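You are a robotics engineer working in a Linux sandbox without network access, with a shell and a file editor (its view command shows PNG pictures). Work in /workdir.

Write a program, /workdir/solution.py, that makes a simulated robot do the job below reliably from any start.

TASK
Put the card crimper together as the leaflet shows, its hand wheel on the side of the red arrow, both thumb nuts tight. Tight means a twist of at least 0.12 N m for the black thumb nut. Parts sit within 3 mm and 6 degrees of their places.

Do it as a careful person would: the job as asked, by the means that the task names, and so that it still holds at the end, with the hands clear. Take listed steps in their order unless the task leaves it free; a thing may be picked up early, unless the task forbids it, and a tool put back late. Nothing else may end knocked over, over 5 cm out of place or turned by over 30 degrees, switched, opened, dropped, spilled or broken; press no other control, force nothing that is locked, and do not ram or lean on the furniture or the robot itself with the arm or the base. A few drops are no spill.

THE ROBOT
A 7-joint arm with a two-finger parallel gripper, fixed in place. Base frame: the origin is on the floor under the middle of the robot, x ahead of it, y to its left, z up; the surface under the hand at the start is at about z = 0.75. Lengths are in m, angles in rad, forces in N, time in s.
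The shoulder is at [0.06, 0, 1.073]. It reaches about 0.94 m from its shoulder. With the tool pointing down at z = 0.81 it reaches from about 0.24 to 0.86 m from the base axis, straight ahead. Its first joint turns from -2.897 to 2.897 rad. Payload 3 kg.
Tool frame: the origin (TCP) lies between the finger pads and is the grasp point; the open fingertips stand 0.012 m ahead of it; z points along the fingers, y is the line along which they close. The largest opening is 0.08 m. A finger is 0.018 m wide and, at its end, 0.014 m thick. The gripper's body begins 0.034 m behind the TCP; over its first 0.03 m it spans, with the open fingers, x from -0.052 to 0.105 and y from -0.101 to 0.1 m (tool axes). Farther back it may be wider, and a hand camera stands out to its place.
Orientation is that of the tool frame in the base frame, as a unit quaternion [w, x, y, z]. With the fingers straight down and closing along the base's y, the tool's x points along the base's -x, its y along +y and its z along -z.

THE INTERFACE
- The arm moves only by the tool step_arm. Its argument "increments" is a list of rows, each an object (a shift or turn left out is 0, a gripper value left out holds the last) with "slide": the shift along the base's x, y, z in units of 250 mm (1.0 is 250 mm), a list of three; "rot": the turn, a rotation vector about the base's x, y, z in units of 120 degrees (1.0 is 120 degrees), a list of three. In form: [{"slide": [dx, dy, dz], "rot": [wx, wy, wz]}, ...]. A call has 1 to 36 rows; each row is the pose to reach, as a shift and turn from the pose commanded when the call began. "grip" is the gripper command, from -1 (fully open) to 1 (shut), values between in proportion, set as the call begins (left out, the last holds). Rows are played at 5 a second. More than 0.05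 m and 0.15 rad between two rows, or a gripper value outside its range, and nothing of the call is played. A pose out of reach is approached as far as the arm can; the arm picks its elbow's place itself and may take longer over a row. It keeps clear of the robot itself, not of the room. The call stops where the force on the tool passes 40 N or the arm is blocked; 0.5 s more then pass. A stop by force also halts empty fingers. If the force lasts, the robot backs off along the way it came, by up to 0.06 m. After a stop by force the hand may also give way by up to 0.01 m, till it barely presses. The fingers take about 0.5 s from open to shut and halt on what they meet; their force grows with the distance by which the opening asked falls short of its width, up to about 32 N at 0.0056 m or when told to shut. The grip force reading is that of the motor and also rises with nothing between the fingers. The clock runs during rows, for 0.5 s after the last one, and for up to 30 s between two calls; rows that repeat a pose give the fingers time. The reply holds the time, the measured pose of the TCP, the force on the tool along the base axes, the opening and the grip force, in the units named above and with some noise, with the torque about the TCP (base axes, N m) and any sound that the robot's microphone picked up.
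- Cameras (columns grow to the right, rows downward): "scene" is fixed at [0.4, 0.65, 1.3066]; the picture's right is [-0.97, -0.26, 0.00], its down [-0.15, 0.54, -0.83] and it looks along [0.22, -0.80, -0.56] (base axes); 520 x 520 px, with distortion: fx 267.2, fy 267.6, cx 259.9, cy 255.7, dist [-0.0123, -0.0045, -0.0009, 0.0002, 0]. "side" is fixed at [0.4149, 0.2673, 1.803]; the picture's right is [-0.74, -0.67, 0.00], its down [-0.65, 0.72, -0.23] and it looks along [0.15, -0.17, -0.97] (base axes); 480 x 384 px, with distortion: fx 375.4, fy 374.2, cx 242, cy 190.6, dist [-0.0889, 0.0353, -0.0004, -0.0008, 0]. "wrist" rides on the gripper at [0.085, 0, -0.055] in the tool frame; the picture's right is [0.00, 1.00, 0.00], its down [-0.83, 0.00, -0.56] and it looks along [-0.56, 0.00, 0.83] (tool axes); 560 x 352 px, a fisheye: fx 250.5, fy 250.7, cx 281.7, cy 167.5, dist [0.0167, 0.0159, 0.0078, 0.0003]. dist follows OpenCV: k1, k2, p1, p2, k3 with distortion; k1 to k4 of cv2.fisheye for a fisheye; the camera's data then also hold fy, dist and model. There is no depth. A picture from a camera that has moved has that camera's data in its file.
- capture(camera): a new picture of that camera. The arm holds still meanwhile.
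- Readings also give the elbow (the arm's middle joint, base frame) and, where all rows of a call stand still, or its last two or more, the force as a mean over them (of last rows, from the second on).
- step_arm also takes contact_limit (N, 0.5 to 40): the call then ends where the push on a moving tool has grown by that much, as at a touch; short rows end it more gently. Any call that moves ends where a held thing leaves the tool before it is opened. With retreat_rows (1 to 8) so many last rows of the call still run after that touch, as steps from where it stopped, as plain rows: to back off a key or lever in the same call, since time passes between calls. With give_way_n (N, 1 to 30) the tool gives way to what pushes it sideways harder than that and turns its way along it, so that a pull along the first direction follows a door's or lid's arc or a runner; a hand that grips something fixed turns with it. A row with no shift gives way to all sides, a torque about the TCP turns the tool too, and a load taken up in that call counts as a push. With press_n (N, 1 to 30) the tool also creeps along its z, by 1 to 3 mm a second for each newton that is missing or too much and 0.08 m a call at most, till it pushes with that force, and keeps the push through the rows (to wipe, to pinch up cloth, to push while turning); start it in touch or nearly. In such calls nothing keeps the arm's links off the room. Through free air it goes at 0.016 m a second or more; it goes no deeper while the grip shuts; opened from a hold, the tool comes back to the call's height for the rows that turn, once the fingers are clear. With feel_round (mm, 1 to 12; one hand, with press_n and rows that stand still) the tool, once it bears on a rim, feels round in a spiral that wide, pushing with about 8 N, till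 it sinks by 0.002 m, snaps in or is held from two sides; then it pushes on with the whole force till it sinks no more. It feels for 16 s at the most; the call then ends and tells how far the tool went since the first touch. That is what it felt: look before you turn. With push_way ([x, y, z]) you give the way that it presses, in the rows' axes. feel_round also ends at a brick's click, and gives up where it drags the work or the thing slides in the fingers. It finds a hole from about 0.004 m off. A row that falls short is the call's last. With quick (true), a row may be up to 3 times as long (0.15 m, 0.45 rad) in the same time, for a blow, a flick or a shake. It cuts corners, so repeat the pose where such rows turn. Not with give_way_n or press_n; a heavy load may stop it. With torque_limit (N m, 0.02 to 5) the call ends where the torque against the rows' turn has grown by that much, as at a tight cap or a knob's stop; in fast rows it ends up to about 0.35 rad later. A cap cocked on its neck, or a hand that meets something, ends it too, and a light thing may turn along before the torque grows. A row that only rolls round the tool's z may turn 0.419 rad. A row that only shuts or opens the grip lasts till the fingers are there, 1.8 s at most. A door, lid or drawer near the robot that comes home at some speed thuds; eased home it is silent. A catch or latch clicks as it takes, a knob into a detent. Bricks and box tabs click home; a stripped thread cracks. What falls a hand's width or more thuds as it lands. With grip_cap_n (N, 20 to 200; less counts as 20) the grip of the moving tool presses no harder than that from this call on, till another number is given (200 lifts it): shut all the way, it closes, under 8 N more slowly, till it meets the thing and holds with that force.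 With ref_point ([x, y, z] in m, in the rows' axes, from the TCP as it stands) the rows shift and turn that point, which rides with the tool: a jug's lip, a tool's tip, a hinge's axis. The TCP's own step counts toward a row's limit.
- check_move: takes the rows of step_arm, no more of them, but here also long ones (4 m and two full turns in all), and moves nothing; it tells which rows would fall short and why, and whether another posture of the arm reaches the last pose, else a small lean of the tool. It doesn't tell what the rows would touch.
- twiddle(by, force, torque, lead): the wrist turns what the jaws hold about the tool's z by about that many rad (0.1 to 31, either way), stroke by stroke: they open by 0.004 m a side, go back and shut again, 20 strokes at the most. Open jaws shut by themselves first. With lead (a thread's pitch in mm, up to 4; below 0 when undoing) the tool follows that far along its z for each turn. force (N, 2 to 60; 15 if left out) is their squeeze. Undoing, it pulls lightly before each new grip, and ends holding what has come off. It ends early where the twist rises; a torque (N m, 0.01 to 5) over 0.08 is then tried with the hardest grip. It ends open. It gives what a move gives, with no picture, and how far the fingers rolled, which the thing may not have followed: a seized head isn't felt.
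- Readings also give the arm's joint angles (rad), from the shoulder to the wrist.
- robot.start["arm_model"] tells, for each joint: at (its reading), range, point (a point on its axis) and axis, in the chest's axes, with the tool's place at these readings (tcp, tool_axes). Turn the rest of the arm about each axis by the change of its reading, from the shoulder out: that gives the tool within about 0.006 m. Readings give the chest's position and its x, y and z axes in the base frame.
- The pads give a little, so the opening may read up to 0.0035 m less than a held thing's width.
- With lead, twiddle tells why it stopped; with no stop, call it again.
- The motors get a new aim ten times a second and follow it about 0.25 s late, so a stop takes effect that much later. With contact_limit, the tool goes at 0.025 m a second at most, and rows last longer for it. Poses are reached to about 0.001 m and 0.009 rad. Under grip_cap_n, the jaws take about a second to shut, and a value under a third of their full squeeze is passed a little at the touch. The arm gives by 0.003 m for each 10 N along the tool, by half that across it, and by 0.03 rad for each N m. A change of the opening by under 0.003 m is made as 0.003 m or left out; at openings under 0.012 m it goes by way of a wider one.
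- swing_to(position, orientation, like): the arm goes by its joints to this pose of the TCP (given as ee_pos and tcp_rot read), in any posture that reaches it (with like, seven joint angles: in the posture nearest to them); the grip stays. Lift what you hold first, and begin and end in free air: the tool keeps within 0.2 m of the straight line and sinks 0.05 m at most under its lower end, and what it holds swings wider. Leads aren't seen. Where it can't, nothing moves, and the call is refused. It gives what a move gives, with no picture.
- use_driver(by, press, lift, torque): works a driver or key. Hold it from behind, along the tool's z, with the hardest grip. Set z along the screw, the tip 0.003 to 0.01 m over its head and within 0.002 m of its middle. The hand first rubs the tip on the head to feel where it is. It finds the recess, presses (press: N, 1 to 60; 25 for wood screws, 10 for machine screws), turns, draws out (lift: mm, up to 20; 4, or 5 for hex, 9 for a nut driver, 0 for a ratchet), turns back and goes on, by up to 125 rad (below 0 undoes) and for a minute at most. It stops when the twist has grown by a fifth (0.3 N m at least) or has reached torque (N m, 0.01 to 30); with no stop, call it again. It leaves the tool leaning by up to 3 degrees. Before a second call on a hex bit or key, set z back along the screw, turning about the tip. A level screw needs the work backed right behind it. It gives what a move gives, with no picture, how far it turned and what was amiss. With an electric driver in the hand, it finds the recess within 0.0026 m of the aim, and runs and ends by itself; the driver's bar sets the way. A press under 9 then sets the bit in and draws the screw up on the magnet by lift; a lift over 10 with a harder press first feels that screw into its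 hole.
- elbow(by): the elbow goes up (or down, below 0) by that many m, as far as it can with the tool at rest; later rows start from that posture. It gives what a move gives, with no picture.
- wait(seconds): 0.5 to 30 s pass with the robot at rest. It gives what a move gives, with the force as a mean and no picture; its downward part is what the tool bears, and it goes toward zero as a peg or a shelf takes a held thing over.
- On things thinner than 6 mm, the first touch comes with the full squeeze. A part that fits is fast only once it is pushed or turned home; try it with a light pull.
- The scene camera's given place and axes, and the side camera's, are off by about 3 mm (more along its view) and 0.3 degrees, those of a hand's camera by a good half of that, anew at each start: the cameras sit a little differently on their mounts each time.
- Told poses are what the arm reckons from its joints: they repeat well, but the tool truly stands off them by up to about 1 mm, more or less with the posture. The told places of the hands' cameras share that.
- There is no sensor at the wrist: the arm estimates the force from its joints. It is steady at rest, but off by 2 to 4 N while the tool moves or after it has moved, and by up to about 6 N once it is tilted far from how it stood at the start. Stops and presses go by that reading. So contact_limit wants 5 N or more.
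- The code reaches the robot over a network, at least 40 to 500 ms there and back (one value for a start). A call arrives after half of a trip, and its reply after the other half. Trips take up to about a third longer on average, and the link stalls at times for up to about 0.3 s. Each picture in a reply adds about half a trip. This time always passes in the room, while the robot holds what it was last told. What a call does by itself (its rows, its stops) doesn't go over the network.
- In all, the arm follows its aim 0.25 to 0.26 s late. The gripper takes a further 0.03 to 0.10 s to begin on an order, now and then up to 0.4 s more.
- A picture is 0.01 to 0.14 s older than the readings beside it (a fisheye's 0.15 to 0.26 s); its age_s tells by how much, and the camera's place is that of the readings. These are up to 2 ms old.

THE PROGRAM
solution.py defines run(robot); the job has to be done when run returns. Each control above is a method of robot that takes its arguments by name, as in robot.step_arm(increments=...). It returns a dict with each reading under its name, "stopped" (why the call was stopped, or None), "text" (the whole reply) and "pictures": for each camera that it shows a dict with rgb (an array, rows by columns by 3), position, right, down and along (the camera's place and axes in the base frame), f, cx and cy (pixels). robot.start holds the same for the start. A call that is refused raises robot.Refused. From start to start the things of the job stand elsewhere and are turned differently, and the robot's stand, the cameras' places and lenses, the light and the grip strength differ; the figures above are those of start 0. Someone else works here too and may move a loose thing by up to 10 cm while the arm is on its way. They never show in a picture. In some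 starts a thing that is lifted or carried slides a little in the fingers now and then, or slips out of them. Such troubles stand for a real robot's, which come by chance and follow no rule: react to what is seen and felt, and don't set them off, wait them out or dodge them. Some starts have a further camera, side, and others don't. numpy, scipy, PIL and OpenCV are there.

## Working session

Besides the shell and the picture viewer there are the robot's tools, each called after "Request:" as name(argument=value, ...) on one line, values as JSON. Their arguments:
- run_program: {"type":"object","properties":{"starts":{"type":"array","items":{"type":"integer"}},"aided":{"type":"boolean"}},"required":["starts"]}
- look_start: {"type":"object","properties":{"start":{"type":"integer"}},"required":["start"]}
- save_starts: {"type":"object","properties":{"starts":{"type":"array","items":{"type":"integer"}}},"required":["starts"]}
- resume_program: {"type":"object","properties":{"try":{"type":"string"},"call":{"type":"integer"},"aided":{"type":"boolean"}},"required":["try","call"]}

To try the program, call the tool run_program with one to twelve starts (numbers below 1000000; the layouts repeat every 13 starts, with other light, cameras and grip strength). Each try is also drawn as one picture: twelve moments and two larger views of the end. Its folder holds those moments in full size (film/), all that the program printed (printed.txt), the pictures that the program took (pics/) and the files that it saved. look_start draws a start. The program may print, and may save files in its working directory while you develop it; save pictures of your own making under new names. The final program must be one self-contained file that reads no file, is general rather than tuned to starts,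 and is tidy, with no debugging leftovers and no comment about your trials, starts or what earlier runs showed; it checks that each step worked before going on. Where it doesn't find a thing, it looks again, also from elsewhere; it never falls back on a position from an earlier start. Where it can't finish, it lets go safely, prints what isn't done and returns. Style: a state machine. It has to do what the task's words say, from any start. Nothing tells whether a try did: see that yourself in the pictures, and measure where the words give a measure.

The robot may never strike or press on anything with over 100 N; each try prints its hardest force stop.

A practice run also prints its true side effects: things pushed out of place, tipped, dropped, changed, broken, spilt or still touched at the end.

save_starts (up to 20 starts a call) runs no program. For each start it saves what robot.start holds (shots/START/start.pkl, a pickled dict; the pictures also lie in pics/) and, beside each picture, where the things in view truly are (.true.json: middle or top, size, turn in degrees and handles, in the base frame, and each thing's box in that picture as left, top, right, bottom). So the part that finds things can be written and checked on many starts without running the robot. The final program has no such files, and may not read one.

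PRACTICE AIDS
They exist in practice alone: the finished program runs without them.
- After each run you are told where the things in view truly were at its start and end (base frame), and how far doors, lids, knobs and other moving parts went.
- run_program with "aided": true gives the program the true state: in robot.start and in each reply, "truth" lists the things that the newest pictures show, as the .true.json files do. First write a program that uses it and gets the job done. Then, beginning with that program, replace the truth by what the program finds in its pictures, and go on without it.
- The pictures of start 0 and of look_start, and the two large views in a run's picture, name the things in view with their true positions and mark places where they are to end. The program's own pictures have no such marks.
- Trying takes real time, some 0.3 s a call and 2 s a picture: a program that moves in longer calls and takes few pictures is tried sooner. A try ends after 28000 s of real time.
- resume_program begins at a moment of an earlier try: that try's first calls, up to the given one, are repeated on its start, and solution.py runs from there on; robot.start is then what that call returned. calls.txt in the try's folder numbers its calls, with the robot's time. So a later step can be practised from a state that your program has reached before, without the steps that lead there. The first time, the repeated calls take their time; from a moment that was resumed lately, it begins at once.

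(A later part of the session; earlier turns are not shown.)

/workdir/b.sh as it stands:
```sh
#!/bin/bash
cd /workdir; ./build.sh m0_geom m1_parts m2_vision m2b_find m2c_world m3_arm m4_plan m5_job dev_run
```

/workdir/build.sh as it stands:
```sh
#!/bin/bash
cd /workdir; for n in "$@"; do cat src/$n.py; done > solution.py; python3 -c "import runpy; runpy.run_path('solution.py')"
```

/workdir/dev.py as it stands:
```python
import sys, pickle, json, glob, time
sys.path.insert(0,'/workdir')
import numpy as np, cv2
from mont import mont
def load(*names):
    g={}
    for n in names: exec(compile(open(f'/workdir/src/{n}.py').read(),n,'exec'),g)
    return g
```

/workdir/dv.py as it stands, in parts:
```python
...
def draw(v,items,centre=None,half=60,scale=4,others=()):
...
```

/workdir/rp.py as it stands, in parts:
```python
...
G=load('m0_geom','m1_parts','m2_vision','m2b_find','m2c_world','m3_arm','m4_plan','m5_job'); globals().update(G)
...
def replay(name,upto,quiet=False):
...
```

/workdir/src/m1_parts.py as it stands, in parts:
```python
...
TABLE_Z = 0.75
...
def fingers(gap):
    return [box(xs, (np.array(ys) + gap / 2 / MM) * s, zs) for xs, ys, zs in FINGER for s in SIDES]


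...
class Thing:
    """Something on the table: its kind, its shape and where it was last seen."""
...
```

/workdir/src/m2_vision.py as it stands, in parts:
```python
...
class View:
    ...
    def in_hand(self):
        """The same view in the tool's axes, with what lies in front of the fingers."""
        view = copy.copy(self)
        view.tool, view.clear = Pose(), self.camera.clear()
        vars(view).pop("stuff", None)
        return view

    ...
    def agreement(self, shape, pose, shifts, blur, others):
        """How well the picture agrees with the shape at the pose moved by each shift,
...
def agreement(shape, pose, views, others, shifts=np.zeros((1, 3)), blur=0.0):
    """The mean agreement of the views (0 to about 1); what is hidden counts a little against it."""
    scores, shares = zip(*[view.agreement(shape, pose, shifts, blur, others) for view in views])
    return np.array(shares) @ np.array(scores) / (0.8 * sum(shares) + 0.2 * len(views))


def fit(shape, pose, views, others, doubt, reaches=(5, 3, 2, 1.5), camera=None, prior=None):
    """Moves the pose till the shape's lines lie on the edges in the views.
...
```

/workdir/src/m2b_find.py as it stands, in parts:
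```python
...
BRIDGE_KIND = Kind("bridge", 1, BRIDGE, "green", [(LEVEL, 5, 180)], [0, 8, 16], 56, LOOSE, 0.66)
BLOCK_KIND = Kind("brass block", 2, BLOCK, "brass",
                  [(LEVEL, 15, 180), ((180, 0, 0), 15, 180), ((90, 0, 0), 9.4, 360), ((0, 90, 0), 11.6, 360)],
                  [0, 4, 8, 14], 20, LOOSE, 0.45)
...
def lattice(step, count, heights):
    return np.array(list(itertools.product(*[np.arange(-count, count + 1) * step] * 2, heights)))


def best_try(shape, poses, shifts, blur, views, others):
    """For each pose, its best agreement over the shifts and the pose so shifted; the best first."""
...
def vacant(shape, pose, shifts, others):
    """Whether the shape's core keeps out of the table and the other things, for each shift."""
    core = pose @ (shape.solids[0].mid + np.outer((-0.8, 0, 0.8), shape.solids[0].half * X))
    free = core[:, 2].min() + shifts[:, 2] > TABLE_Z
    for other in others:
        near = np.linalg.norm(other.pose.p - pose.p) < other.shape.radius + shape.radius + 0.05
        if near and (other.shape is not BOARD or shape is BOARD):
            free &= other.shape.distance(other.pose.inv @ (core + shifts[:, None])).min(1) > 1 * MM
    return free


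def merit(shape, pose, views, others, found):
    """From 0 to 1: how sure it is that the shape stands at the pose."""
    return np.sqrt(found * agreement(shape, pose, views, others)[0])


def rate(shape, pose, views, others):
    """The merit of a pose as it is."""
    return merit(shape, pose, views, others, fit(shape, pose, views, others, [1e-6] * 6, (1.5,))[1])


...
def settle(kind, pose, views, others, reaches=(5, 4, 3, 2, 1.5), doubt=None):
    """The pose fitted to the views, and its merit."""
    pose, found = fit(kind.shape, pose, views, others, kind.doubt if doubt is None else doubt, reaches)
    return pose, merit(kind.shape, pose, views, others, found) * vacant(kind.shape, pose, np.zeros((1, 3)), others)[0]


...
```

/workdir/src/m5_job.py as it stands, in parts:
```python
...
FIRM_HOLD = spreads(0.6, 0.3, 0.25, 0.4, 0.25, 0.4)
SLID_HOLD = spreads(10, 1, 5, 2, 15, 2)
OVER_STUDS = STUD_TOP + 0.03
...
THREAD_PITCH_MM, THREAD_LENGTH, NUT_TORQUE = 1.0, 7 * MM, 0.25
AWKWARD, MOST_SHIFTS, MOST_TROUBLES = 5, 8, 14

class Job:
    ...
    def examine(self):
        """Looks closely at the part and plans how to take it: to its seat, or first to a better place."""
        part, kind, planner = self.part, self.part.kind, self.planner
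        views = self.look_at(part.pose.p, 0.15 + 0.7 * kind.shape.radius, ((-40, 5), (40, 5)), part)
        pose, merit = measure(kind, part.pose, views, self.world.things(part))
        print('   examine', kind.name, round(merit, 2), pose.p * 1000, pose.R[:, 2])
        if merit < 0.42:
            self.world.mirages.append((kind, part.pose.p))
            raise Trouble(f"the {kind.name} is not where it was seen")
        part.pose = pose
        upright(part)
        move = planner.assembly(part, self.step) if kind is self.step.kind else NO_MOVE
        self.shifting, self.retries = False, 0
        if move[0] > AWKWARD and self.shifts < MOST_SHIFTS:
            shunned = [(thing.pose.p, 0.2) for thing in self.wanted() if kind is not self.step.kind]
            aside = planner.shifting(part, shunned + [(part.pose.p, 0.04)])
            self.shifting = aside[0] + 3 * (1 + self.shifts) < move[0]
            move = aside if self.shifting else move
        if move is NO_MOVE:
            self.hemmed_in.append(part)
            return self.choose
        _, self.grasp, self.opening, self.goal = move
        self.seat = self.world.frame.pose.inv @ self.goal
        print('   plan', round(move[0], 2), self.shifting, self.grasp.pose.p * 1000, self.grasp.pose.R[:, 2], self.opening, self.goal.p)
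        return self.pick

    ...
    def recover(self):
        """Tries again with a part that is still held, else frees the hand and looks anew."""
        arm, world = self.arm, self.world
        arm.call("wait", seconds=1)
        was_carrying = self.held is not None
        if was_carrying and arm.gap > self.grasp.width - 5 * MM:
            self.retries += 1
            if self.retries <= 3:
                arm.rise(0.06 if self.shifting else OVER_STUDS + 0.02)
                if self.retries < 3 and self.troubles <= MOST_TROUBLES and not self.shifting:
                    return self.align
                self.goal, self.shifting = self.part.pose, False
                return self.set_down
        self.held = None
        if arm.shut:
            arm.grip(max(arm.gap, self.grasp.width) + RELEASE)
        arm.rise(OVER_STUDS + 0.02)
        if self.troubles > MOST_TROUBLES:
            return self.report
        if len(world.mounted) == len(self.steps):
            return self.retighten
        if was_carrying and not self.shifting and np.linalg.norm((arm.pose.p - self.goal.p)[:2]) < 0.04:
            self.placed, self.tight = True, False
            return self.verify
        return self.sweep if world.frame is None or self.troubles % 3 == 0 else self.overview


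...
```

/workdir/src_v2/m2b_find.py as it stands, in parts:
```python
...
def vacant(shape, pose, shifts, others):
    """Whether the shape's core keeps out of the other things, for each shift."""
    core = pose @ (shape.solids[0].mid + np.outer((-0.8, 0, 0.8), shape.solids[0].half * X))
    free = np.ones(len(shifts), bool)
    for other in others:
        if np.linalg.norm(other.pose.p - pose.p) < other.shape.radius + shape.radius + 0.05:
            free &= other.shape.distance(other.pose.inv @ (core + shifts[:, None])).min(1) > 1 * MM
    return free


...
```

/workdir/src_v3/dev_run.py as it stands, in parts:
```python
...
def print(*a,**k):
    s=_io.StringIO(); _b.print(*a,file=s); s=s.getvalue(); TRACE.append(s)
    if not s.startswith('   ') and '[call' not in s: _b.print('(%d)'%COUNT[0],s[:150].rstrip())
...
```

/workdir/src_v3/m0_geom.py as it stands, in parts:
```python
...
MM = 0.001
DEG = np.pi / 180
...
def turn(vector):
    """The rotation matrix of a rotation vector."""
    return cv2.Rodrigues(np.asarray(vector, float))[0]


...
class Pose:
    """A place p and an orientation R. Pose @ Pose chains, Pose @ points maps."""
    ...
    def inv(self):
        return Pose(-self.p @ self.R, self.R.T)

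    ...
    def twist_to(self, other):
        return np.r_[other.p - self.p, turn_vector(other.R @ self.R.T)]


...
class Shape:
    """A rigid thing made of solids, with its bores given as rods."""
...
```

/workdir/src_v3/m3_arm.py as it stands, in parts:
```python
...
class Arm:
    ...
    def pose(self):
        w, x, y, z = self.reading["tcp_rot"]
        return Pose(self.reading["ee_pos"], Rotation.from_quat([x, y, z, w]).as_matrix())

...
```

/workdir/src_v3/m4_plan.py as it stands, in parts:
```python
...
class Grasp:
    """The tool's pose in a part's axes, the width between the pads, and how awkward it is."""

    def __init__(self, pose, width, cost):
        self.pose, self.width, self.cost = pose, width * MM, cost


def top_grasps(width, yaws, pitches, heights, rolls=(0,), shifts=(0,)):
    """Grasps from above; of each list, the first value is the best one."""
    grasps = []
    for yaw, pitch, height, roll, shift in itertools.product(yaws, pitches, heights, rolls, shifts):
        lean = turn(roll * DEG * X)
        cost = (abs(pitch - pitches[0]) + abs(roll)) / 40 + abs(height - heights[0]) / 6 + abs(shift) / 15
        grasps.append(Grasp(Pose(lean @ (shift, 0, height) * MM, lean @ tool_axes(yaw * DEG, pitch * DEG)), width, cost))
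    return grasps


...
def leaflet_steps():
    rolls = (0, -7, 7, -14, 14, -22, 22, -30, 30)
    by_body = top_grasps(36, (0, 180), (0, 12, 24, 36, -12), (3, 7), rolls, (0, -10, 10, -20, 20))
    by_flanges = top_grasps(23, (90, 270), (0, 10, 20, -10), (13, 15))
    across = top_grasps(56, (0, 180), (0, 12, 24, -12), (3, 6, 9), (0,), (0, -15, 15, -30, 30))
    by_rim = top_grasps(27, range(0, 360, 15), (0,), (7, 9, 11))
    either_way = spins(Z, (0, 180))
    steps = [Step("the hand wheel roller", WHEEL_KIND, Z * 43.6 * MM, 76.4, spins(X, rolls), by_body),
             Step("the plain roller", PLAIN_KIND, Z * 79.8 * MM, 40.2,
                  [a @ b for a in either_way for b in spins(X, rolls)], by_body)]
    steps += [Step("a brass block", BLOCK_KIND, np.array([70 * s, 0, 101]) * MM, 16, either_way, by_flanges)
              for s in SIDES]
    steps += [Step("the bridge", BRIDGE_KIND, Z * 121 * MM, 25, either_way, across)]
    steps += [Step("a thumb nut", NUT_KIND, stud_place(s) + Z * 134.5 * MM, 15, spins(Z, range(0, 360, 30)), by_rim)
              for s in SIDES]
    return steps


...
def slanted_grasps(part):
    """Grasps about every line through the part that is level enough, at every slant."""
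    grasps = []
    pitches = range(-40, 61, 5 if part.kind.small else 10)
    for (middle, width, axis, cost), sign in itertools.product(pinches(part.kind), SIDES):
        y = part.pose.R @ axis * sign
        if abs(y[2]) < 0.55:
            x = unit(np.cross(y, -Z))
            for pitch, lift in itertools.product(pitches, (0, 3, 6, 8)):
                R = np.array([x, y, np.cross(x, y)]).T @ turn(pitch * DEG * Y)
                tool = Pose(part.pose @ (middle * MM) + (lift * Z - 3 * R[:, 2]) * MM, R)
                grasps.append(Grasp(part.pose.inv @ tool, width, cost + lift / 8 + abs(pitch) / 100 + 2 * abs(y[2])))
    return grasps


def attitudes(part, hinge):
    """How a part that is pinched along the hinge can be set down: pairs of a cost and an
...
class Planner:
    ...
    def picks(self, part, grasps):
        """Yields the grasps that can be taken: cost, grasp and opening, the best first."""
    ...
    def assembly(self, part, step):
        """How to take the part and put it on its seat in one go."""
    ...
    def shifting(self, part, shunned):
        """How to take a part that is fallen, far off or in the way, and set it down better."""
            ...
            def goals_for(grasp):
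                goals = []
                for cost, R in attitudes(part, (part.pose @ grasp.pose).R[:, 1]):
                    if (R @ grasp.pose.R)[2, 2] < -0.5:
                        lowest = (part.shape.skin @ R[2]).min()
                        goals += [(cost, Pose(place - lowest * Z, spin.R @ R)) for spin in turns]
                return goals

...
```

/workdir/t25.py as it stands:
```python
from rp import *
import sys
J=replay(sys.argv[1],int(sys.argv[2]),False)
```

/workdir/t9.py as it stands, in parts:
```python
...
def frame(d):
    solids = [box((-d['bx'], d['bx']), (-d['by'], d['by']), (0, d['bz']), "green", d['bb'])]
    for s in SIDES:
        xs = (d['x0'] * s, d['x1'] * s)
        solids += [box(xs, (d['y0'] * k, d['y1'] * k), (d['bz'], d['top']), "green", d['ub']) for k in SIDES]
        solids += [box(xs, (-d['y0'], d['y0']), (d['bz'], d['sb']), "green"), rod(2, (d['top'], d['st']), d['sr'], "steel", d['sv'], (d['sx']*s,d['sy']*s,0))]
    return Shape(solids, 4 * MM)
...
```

View /workdir/v/a.png

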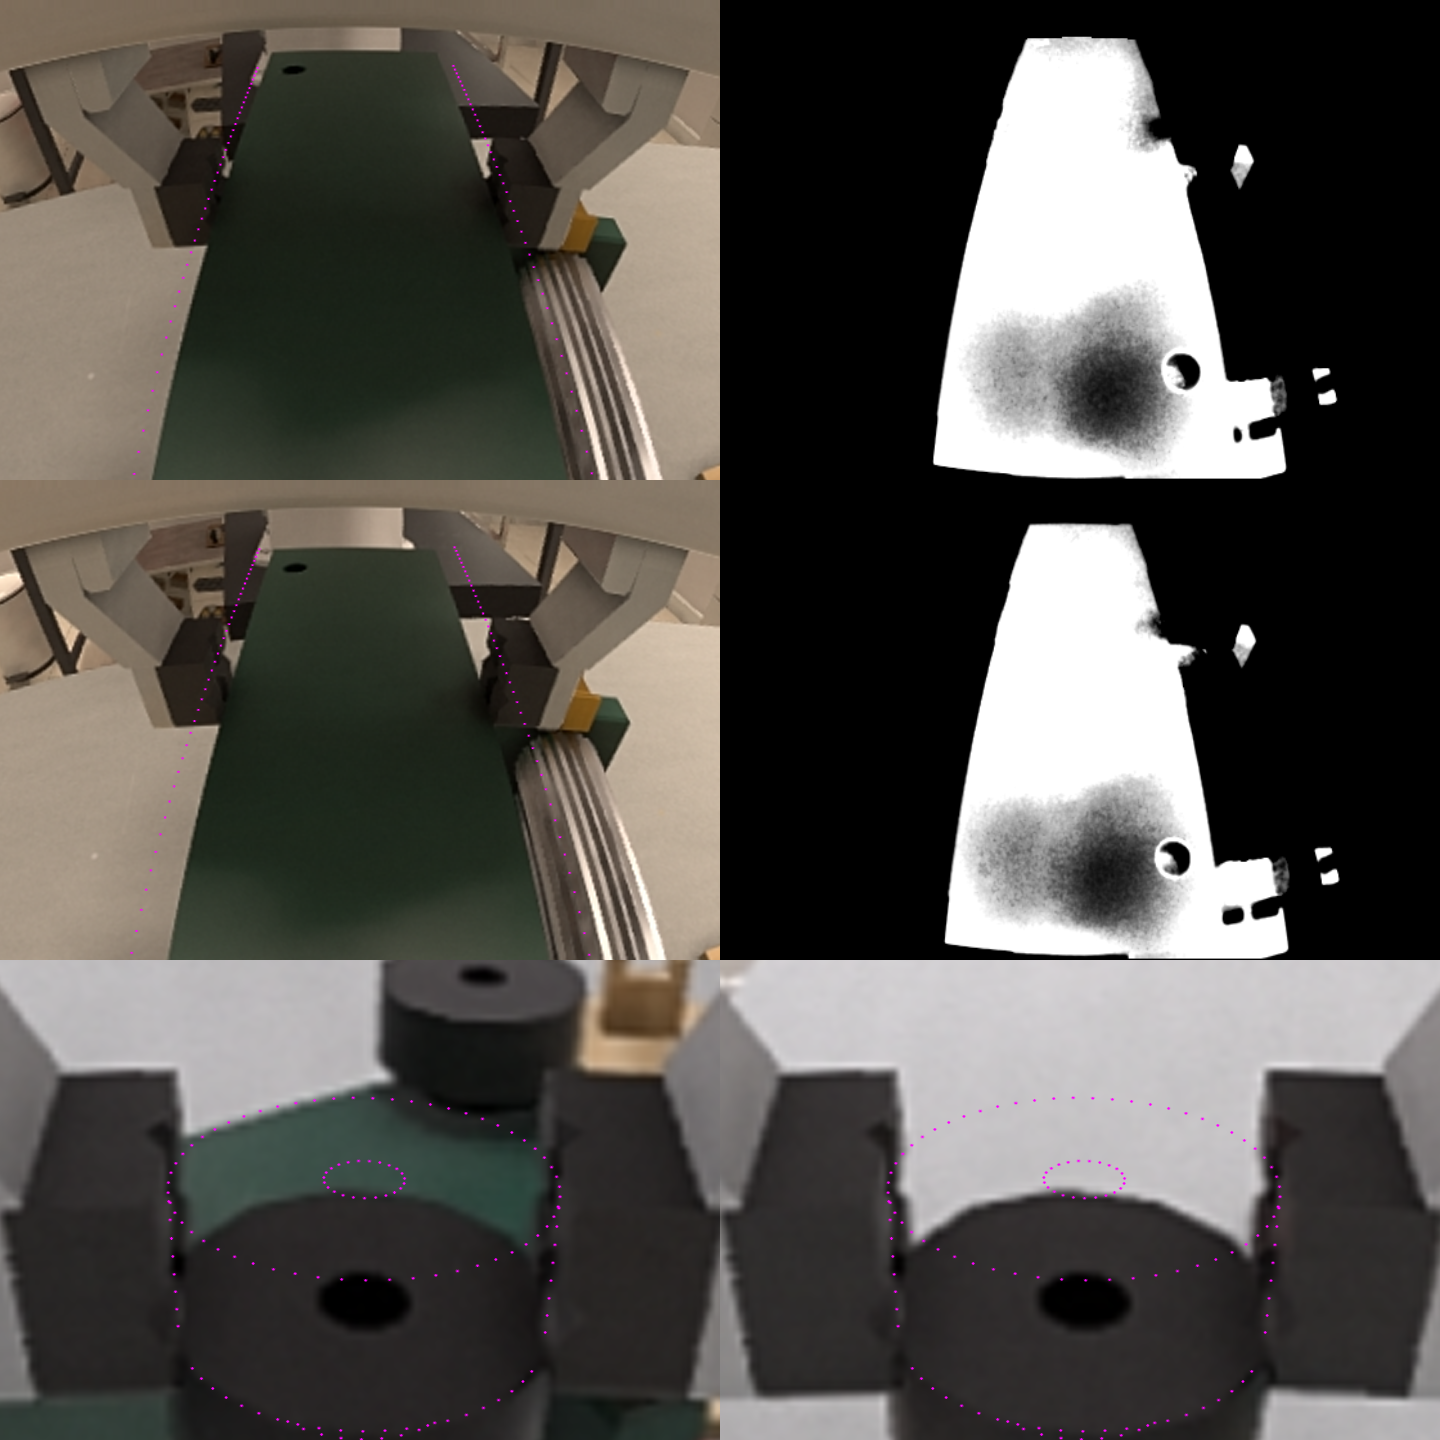

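```bash
cd /workdir && cat > t31.py <<'EOF'
from rp import *
import sys
name,upto,n=sys.argv[1],int(sys.argv[2]),int(sys.argv[3])
J=replay(name,upto,True)
v=J.V[n].in_hand(); shape=J.part.shape
pads = [Thing(None, Shape(fingers(J.arm.gap + 2 * MM)), Pose())]
held=J.grasp.pose.inv
t=min([t for t in J.V[n].truth if t['name'].split()[-1]==J.part.kind.name.split()[-1]],key=lambda t:np.linalg.norm(t['centre']-v.tool.p-J.V[n].tool.p))
print('held',held.p*1000,'truth',J.V[n].tool.inv@np.array(t['centre'])*1000)
slid=held
for step in (3 * MM, 1 * MM):
    turns = [Pose(R=turn(Y * k * step * 20)) @ slid for k in range(-3, 4)]
    tr=best_try(shape, turns, lattice(step, 4, [0])[:, [0, 2, 1]], step / 2, [v], pads)
    for s,p in tr: print(round(s,2),held.twist_to(p)*1000)
    slid = tr[0][1]
tp=Pose(J.V[n].tool.inv@np.array(t['centre']),held.R)
print('true',agreement(shape,tp,[v],pads,blur=1.5*MM),agreement(shape,tp,[v],pads),rate(shape,tp,[v],pads))
p,f=fit(shape,tp,[v],pads,G['SLID_HOLD'],(6,4,3,2,1.5)); print(held.twist_to(p)*1000,f,rate(shape,p,[v],pads))
cv2.imwrite('v/a%d.png'%n,np.hstack([draw(v,[(shape,q)],None,scale=1.5,others=pads) for q in (slid,p)]))
EOF
(OMP_NUM_THREADS=1 python3 t31.py 019_start108 178 177 > o1.txt 2>&1 &  OMP_NUM_THREADS=1 python3 t31.py 019_start103 331 330  > o2.txt 2>&1; wait); cat o1.txt o2.txt; python3 -c "
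import cv2,numpy as np
cv2.imwrite('v/a.png',np.vstack([cv2.imread('v/a177.png'),cv2.imread('v/a330.png')]))"
```

```text
held [0. 0. 3.] truth [-0.334 -0.581 10.304]
0.0 [ -12.537    0.     -12.048    0.    -180.       0.   ]
0.0 [ -12.359    0.     -12.022    0.    -120.       0.   ]
0.0 [-12.18    0.    -12.005   0.    -60.      0.   ]
0.0 [-12.   0. -12.   0.   0.   0.]
0.0 [-11.82    0.    -12.005   0.     60.      0.   ]
0.0 [-11.641   0.    -12.022   0.    120.      0.   ]
0.0 [-11.463   0.    -12.048   0.    180.      0.   ]
0.0 [ -15.972    0.     -16.784    0.    -240.       0.   ]
0.0 [ -16.165    0.     -16.543    0.    -220.       0.   ]
0.0 [ -16.354    0.     -16.297    0.    -200.       0.   ]
0.0 [ -16.537    0.     -16.048    0.    -180.       0.   ]
0.0 [ -16.716    0.     -15.796    0.    -160.       0.   ]
0.0 [ -16.889    0.     -15.54     0.    -140.      -0.   ]
0.0 [ -17.057    0.     -15.28     0.    -120.       0.   ]
true [0.718] [0.301] 0.2657347209549138
[-0.509  0.279  6.466 -5.244  4.92  -2.946] 0.80510277 0.675307555241834
held [0. 0. 7.] truth [-0.805  0.159 16.695]
0.0 [ -13.253    0.     -12.113    0.    -180.       0.   ]
0.0 [ -12.838    0.     -12.05     0.    -120.       0.   ]
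0.0 [-12.42    0.    -12.013   0.    -60.      0.   ]
0.0 [-12.   0. -12.   0.   0.   0.]
0.0 [-11.58    0.    -12.013   0.     60.      0.   ]
0.0 [-11.162   0.    -12.05    0.    120.      0.   ]
0.0 [-10.747   0.    -12.113   0.    180.      0.   ]
0.0 [ -16.923    0.     -16.899    0.    -240.       0.   ]
0.0 [ -17.038    0.     -16.639    0.    -220.       0.   ]
0.0 [ -17.148    0.     -16.377    0.    -200.       0.   ]
0.0 [ -17.253    0.     -16.113    0.    -180.       0.   ]
0.0 [ -17.353    0.     -15.847    0.    -160.       0.   ]
0.0 [ -17.447    0.     -15.579    0.    -140.      -0.   ]
0.0 [ -17.536    0.     -15.309    0.    -120.       0.   ]
true [0.767] [0.635] 0.5100776928872902
[  0.428   0.055   9.303 -35.82  -34.22   -1.247] 0.832804 0.7802086534373405
```

View /workdir/v/a.png

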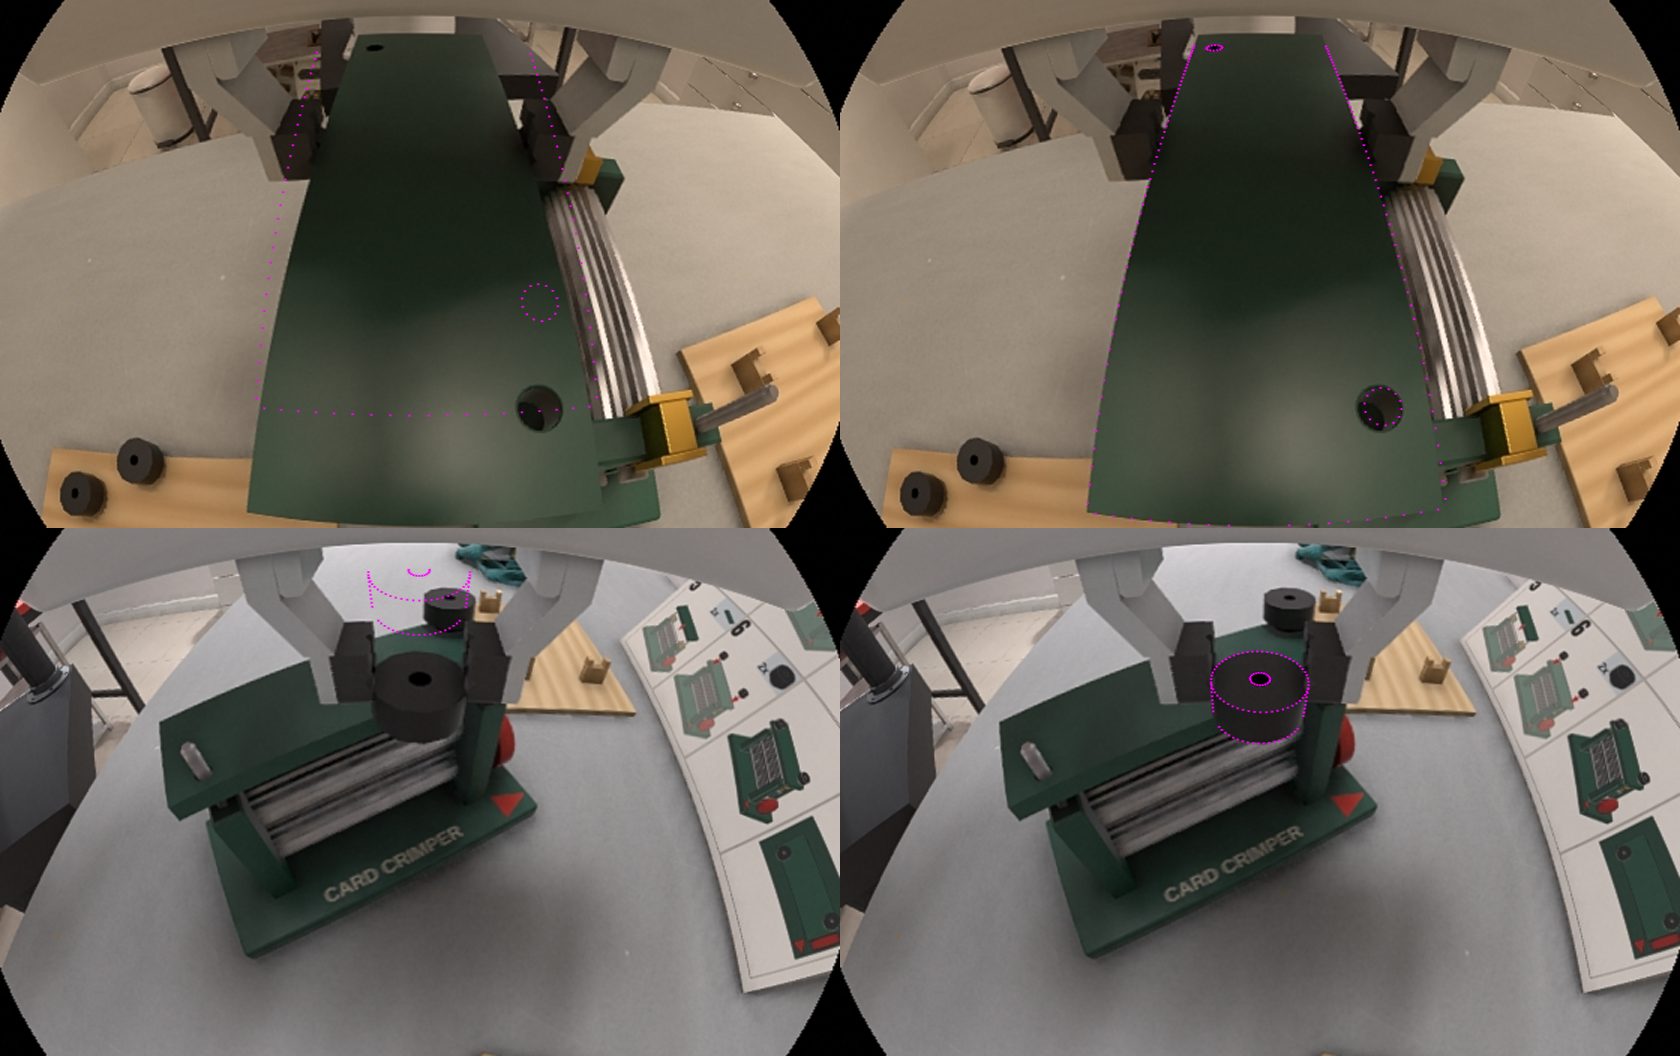

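```bash
cd /workdir && python3 - <<'EOF'
def sub(f,a,b,n=1):
    s=open(f).read(); assert s.count(a)>=1,(f,a); open(f,'w').write(s.replace(a,b) if n==0 else s.replace(a,b,n))
f='src/m2b_find.py'
sub(f,'''keeps out of the table and the other things''','''keeps out of the other things''')
sub(f,'''    free = core[:, 2].min() + shifts[:, 2] > TABLE_Z
''','''    free = np.ones(len(shifts), bool)
''')
sub(f,'''    return pose, merit(kind.shape, pose, views, others, found) * vacant(kind.shape, pose, np.zeros((1, 3)), others)[0]
''','''    possible = vacant(kind.shape, pose, np.zeros((1, 3)), others)[0] and (pose @ kind.shape.solids[0].mid)[2] > TABLE_Z
    return pose, merit(kind.shape, pose, views, others, found) * possible
''')
f='src/m4_plan.py'
sub(f,'''    """The tool's pose in a part's axes, the width between the pads, and how awkward it is."""

    def __init__(self, pose, width, cost):
        self.pose, self.width, self.cost = pose, width * MM, cost
''','''    """The tool's pose in a part's axes, the width between the pads, how awkward it is,
    and the line across the part that is pinched."""

    def __init__(self, pose, width, cost, line=None):
        self.pose, self.width, self.cost, self.line = pose, width * MM, cost, line
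''')
sub(f,'''    """Grasps about every line through the part that is level enough, at every slant."""
    grasps = []
    pitches = range(-40, 61, 5 if part.kind.small else 10)
''','''    """Grasps about every line through the part that is level enough, at every slant.
    On the bridge the hand may also lean sideways, away from what stands beside it."""
    grasps = []
    pitches = range(-40, 61, 5 if part.kind.small else 10)
    leans = (0, -4, 4, -8, 8) if part.kind is BRIDGE_KIND else (0,)
''')
sub(f,'''            for pitch, lift in itertools.product(pitches, (0, 3, 6, 8)):
                R = np.array([x, y, np.cross(x, y)]).T @ turn(pitch * DEG * Y)
                tool = Pose(part.pose @ (middle * MM) + (lift * Z - 3 * R[:, 2]) * MM, R)
                grasps.append(Grasp(part.pose.inv @ tool, width, cost + lift / 8 + abs(pitch) / 100 + 2 * abs(y[2])))
''','''            for pitch, lift, lean in itertools.product(pitches, (0, 3, 6, 8), leans):
                R = np.array([x, y, np.cross(x, y)]).T @ turn(lean * DEG * X) @ turn(pitch * DEG * Y)
                tool = Pose(part.pose @ (middle * MM) + (lift * Z - 3 * R[:, 2]) * MM, R)
                awkward = cost + lift / 8 + abs(pitch) / 100 + abs(lean) / 3 + 2 * abs(y[2])
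                grasps.append(Grasp(part.pose.inv @ tool, width, awkward, axis))
''')
sub(f,"attitudes(part, (part.pose @ grasp.pose).R[:, 1])","attitudes(part, part.pose.R @ grasp.line)")
EOF
./b.sh; (OMP_NUM_THREADS=1 python3 t25.py 019_start108 178 > o1.txt 2>&1 &  OMP_NUM_THREADS=1 python3 t25.py 019_start103 333 > o2.txt 2>&1; wait); tail -n 5 o1.txt; tail -n 6 o2.txt;  time OMP_NUM_THREADS=1 python3 t25.py 019_start102 293 | tail -n 6
```

```text
PICK 167
   last look 0.85 [ 0.417 -0.44   0.276  4.081  0.369  1.775]
   gap 0.0558 [ 0.3 -1.5  0.9]
ALIGN 174
   hold 2 [0.19 0.33 0.74] [-0.108  0.457  6.413 13.395 -1.771 -0.211]
   last look 0.83 [ 0.027 -0.25   0.144  0.274  4.645  0.004]
   gap 0.026 [-2.8 -1.4  1.9]
ALIGN 328
   hold 2 [0.38 0.42 0.77] [  0.602   0.047   9.35  -31.806 -35.846  -1.068]
   hold 0 [0.87 0.84 0.84] [-0.168  0.038  0.126 -3.571  0.383 -0.152]
   frame 0.71 True [-1.289  0.652  0.784  1.34   2.898  3.192]
   verify 0.68 [-0.583  0.105 -1.076] 1.4
CHOOSE 287
EXAMINE 287
   examine bridge 0.81 [ 706.878 -173.61   771.241] [-0. -0.  1.]
   plan 6.11 True [-61.026  -0.     10.819] [ 0.342 -0.    -0.94 ] 0.07200000000000001 [ 0.507 -0.212  0.755]
PICK 292
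real	2m15.143s
user	2m13.420s
sys	0m1.611s
```

```bash
cd /workdir && cat > t32.py <<'EOF'
from rp import *
import time
J=replay('019_start102',40,True)
w=J.world; P=J.planner
part=[t for t in w.loose if t.kind is BRIDGE_KIND][0]
part.pose=Pose((0.707,-0.174,0.771),turn(-92*DEG*Z))
w.loose=[t for t in w.loose if t.kind is not BLOCK_KIND]
t0=time.time()
for c,g,o in itertools.islice(P.picks(part,slanted_grasps(part)),30):
    print(round(c,2),round(g.cost,2),g.pose.p*1000,g.pose.R[:,2],o,round(time.time()-t0,1))
print(P.assembly(part,J.steps[4])[0])
t0=time.time(); print(P.shifting(part,[(part.pose.p,0.04)])[0],time.time()-t0)
EOF
OMP_NUM_THREADS=1 python3 t32.py
```

```text
2.91 1.71 [ 0.    -0.209  5.993] [-0.     0.07  -0.998] 0.07200000000000001 3.2
2.91 1.71 [ 0.    -0.209  5.993] [-0.     0.07  -0.998] 0.07200000000000001 3.2
3.28 2.08 [ 0.    -0.209  8.993] [-0.     0.07  -0.998] 0.07200000000000001 3.4
3.28 2.08 [ 0.    -0.209  8.993] [-0.     0.07  -0.998] 0.07200000000000001 3.4
3.29 3.18 [61.928  0.     5.298] [-0.643  0.    -0.766] 0.07200000000000001 3.4
3.41 2.18 [-0.521 -0.206  8.947] [ 0.174  0.069 -0.982] 0.07200000000000001 3.5
3.44 1.81 [-0.521 -0.206  5.947] [ 0.174  0.069 -0.982] 0.07200000000000001 3.5
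3.51 2.31 [-15.     -0.209   5.993] [-0.     0.07  -0.998] 0.07200000000000001 3.5
3.51 2.31 [-15.     -0.209   5.993] [-0.     0.07  -0.998] 0.07200000000000001 3.5
3.51 2.31 [15.    -0.209  5.993] [-0.     0.07  -0.998] 0.07200000000000001 3.5
3.51 2.31 [15.    -0.209  5.993] [-0.     0.07  -0.998] 0.07200000000000001 3.5
3.53 2.33 [ 0.    -0.209 10.993] [-0.     0.07  -0.998] 0.07200000000000001 3.6
3.53 2.33 [ 0.    -0.209 10.993] [-0.     0.07  -0.998] 0.07200000000000001 3.6
3.54 2.18 [-0.521 -0.206  8.947] [ 0.174  0.069 -0.982] 0.07200000000000001 3.6
3.56 3.08 [61.5    0.     5.598] [-0.5    0.    -0.866] 0.07200000000000001 3.6
3.56 3.08 [61.5    0.     5.598] [-0.5    0.    -0.866] 0.07200000000000001 3.6
3.57 1.81 [-0.521 -0.206  5.947] [ 0.174  0.069 -0.982] 0.07200000000000001 3.6
3.66 2.43 [ 0.521 -0.206 10.947] [-0.174  0.069 -0.982] 0.07200000000000001 3.6
3.66 2.43 [ 0.521 -0.206 10.947] [-0.174  0.069 -0.982] 0.07200000000000001 3.6
3.66 2.43 [-0.521 -0.206 10.947] [ 0.174  0.069 -0.982] 0.07200000000000001 3.6
3.67 3.55 [61.928  0.     8.298] [-0.643  0.    -0.766] 0.07200000000000001 3.7
3.79 2.43 [-0.521 -0.206 10.947] [ 0.174  0.069 -0.982] 0.07200000000000001 3.7
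3.82 3.42 [ 0.    -0.418  8.971] [-0.     0.139 -0.99 ] 0.07200000000000001 3.7
3.82 3.42 [ 0.    -0.418  8.971] [-0.     0.139 -0.99 ] 0.07200000000000001 3.7
3.84 3.28 [62.298  0.     4.928] [-0.766  0.    -0.643] 0.07200000000000001 3.7
3.88 2.68 [-15.     -0.209   8.993] [-0.     0.07  -0.998] 0.07200000000000001 3.8
3.88 2.68 [-15.     -0.209   8.993] [-0.     0.07  -0.998] 0.07200000000000001 3.8
3.88 2.68 [15.    -0.209  8.993] [-0.     0.07  -0.998] 0.07200000000000001 3.8
3.88 2.68 [15.    -0.209  8.993] [-0.     0.07  -0.998] 0.07200000000000001 3.8
3.92 3.8 [61.928  0.    10.298] [-0.643  0.    -0.766] 0.07200000000000001 3.8
inf
6.114279930345415 23.21835470199585
```

```bash
cd /workdir && cp src_v3/m4_plan.py src/m4_plan.py && python3 - <<'EOF'
def sub(f,a,b,n=1):
    s=open(f).read(); assert s.count(a)>=1,(f,a); open(f,'w').write(s.replace(a,b) if n==0 else s.replace(a,b,n))
f='src/m4_plan.py'
sub(f,'''def top_grasps(width, yaws, pitches, heights, rolls=(0,), shifts=(0,)):''','''def top_grasps(width, yaws, pitches, heights, rolls=(0,), shifts=(0,), roll_cost=1 / 40):''')
sub(f,'''(abs(pitch - pitches[0]) + abs(roll)) / 40 +''','''abs(pitch - pitches[0]) / 40 + abs(roll) * roll_cost +''')
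sub(f,'''(3, 6, 9), (0,), (0, -15, 15, -30, 30))''','''(3, 6, 9), (0, -4, 4, -8, 8), (0, -15, 15, -30, 30), 1 / 4)''')
EOF
./b.sh; sed -i 's/^for c,g,o in itertools.islice(P.picks(part,slanted_grasps(part)),30)/for c,g,o in itertools.islice(P.picks(part,J.steps[4].grasps),8)/; $d' t32.py; OMP_NUM_THREADS=1 python3 t32.py; python3 -c "print([n for n in range(112,200) if n%13==11])"
```

```text
2.7 1.5 [ 0.    -0.419  5.985] [ 0.     0.07  -0.998] 0.07200000000000001 0.4
2.7 1.5 [ 0.    -0.419  5.985] [ 0.     0.07  -0.998] 0.07200000000000001 0.4
3.2 2.0 [ 0.    -0.628  8.978] [ 0.     0.07  -0.998] 0.07200000000000001 0.4
3.2 2.0 [ 0.    -0.628  8.978] [ 0.     0.07  -0.998] 0.07200000000000001 0.4
3.4 3.0 [ 0.    -1.253  8.912] [ 0.     0.139 -0.99 ] 0.07200000000000001 0.4
3.4 3.0 [ 0.    -1.253  8.912] [ 0.     0.139 -0.99 ] 0.07200000000000001 0.4
3.54 2.3 [ 0.    -0.628  8.978] [ 0.208  0.068 -0.976] 0.07200000000000001 0.4
3.7 2.5 [-15.     -0.419   5.985] [ 0.     0.07  -0.998] 0.07200000000000001 0.5
2.97886307931503
[115, 128, 141, 154, 167, 180, 193]
```

```bash
cd /workdir && python3 - <<'EOF'
def sub(f,a,b,n=1):
    s=open(f).read(); assert s.count(a)>=1,(f,a); open(f,'w').write(s.replace(a,b) if n==0 else s.replace(a,b,n))
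f='src/m5_job.py'
sub(f,"5, 8, 14","5, 8, 20")
sub(f,'''        self.seat = self.world.frame.pose.inv @ self.goal
''','''        self.seat = self.step.seat if self.shifting else self.world.frame.pose.inv @ self.goal
''')
sub(f,'''        if was_carrying and not self.shifting and np.linalg.norm((arm.pose.p - self.goal.p)[:2]) < 0.04:
            self.placed, self.tight = True, False
            return self.verify
''','''        if was_carrying and self.part.kind is self.step.kind:
            if np.linalg.norm((arm.pose.p - world.frame.pose @ self.seat.p)[:2]) < 0.04:
                self.placed, self.tight = True, False
                return self.verify
''')
EOF
grep -n "ROLLERS\|slack" src/m4_plan.py
```

```text
7:ROLLERS = (WHEEL_KIND, PLAIN_KIND)
36:    leave it the same, and the grasps with which it can be put in. The slacks are
42:        self.felt_slack = (1.3 if kind is BLOCK_KIND else 2.5) * MM
43:        self.seen_slack = (7 if kind in ROLLERS else 2.2) * MM
71:    if thing.kind in ROLLERS:
81:    axes = (0,) if part.kind in ROLLERS else (2,) if part.kind is NUT_KIND else (0, 2)
```

```bash
cd /workdir && ./b.sh && rm -rf src_v4 && cp -r src src_v4
```

```text
(no output)
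```

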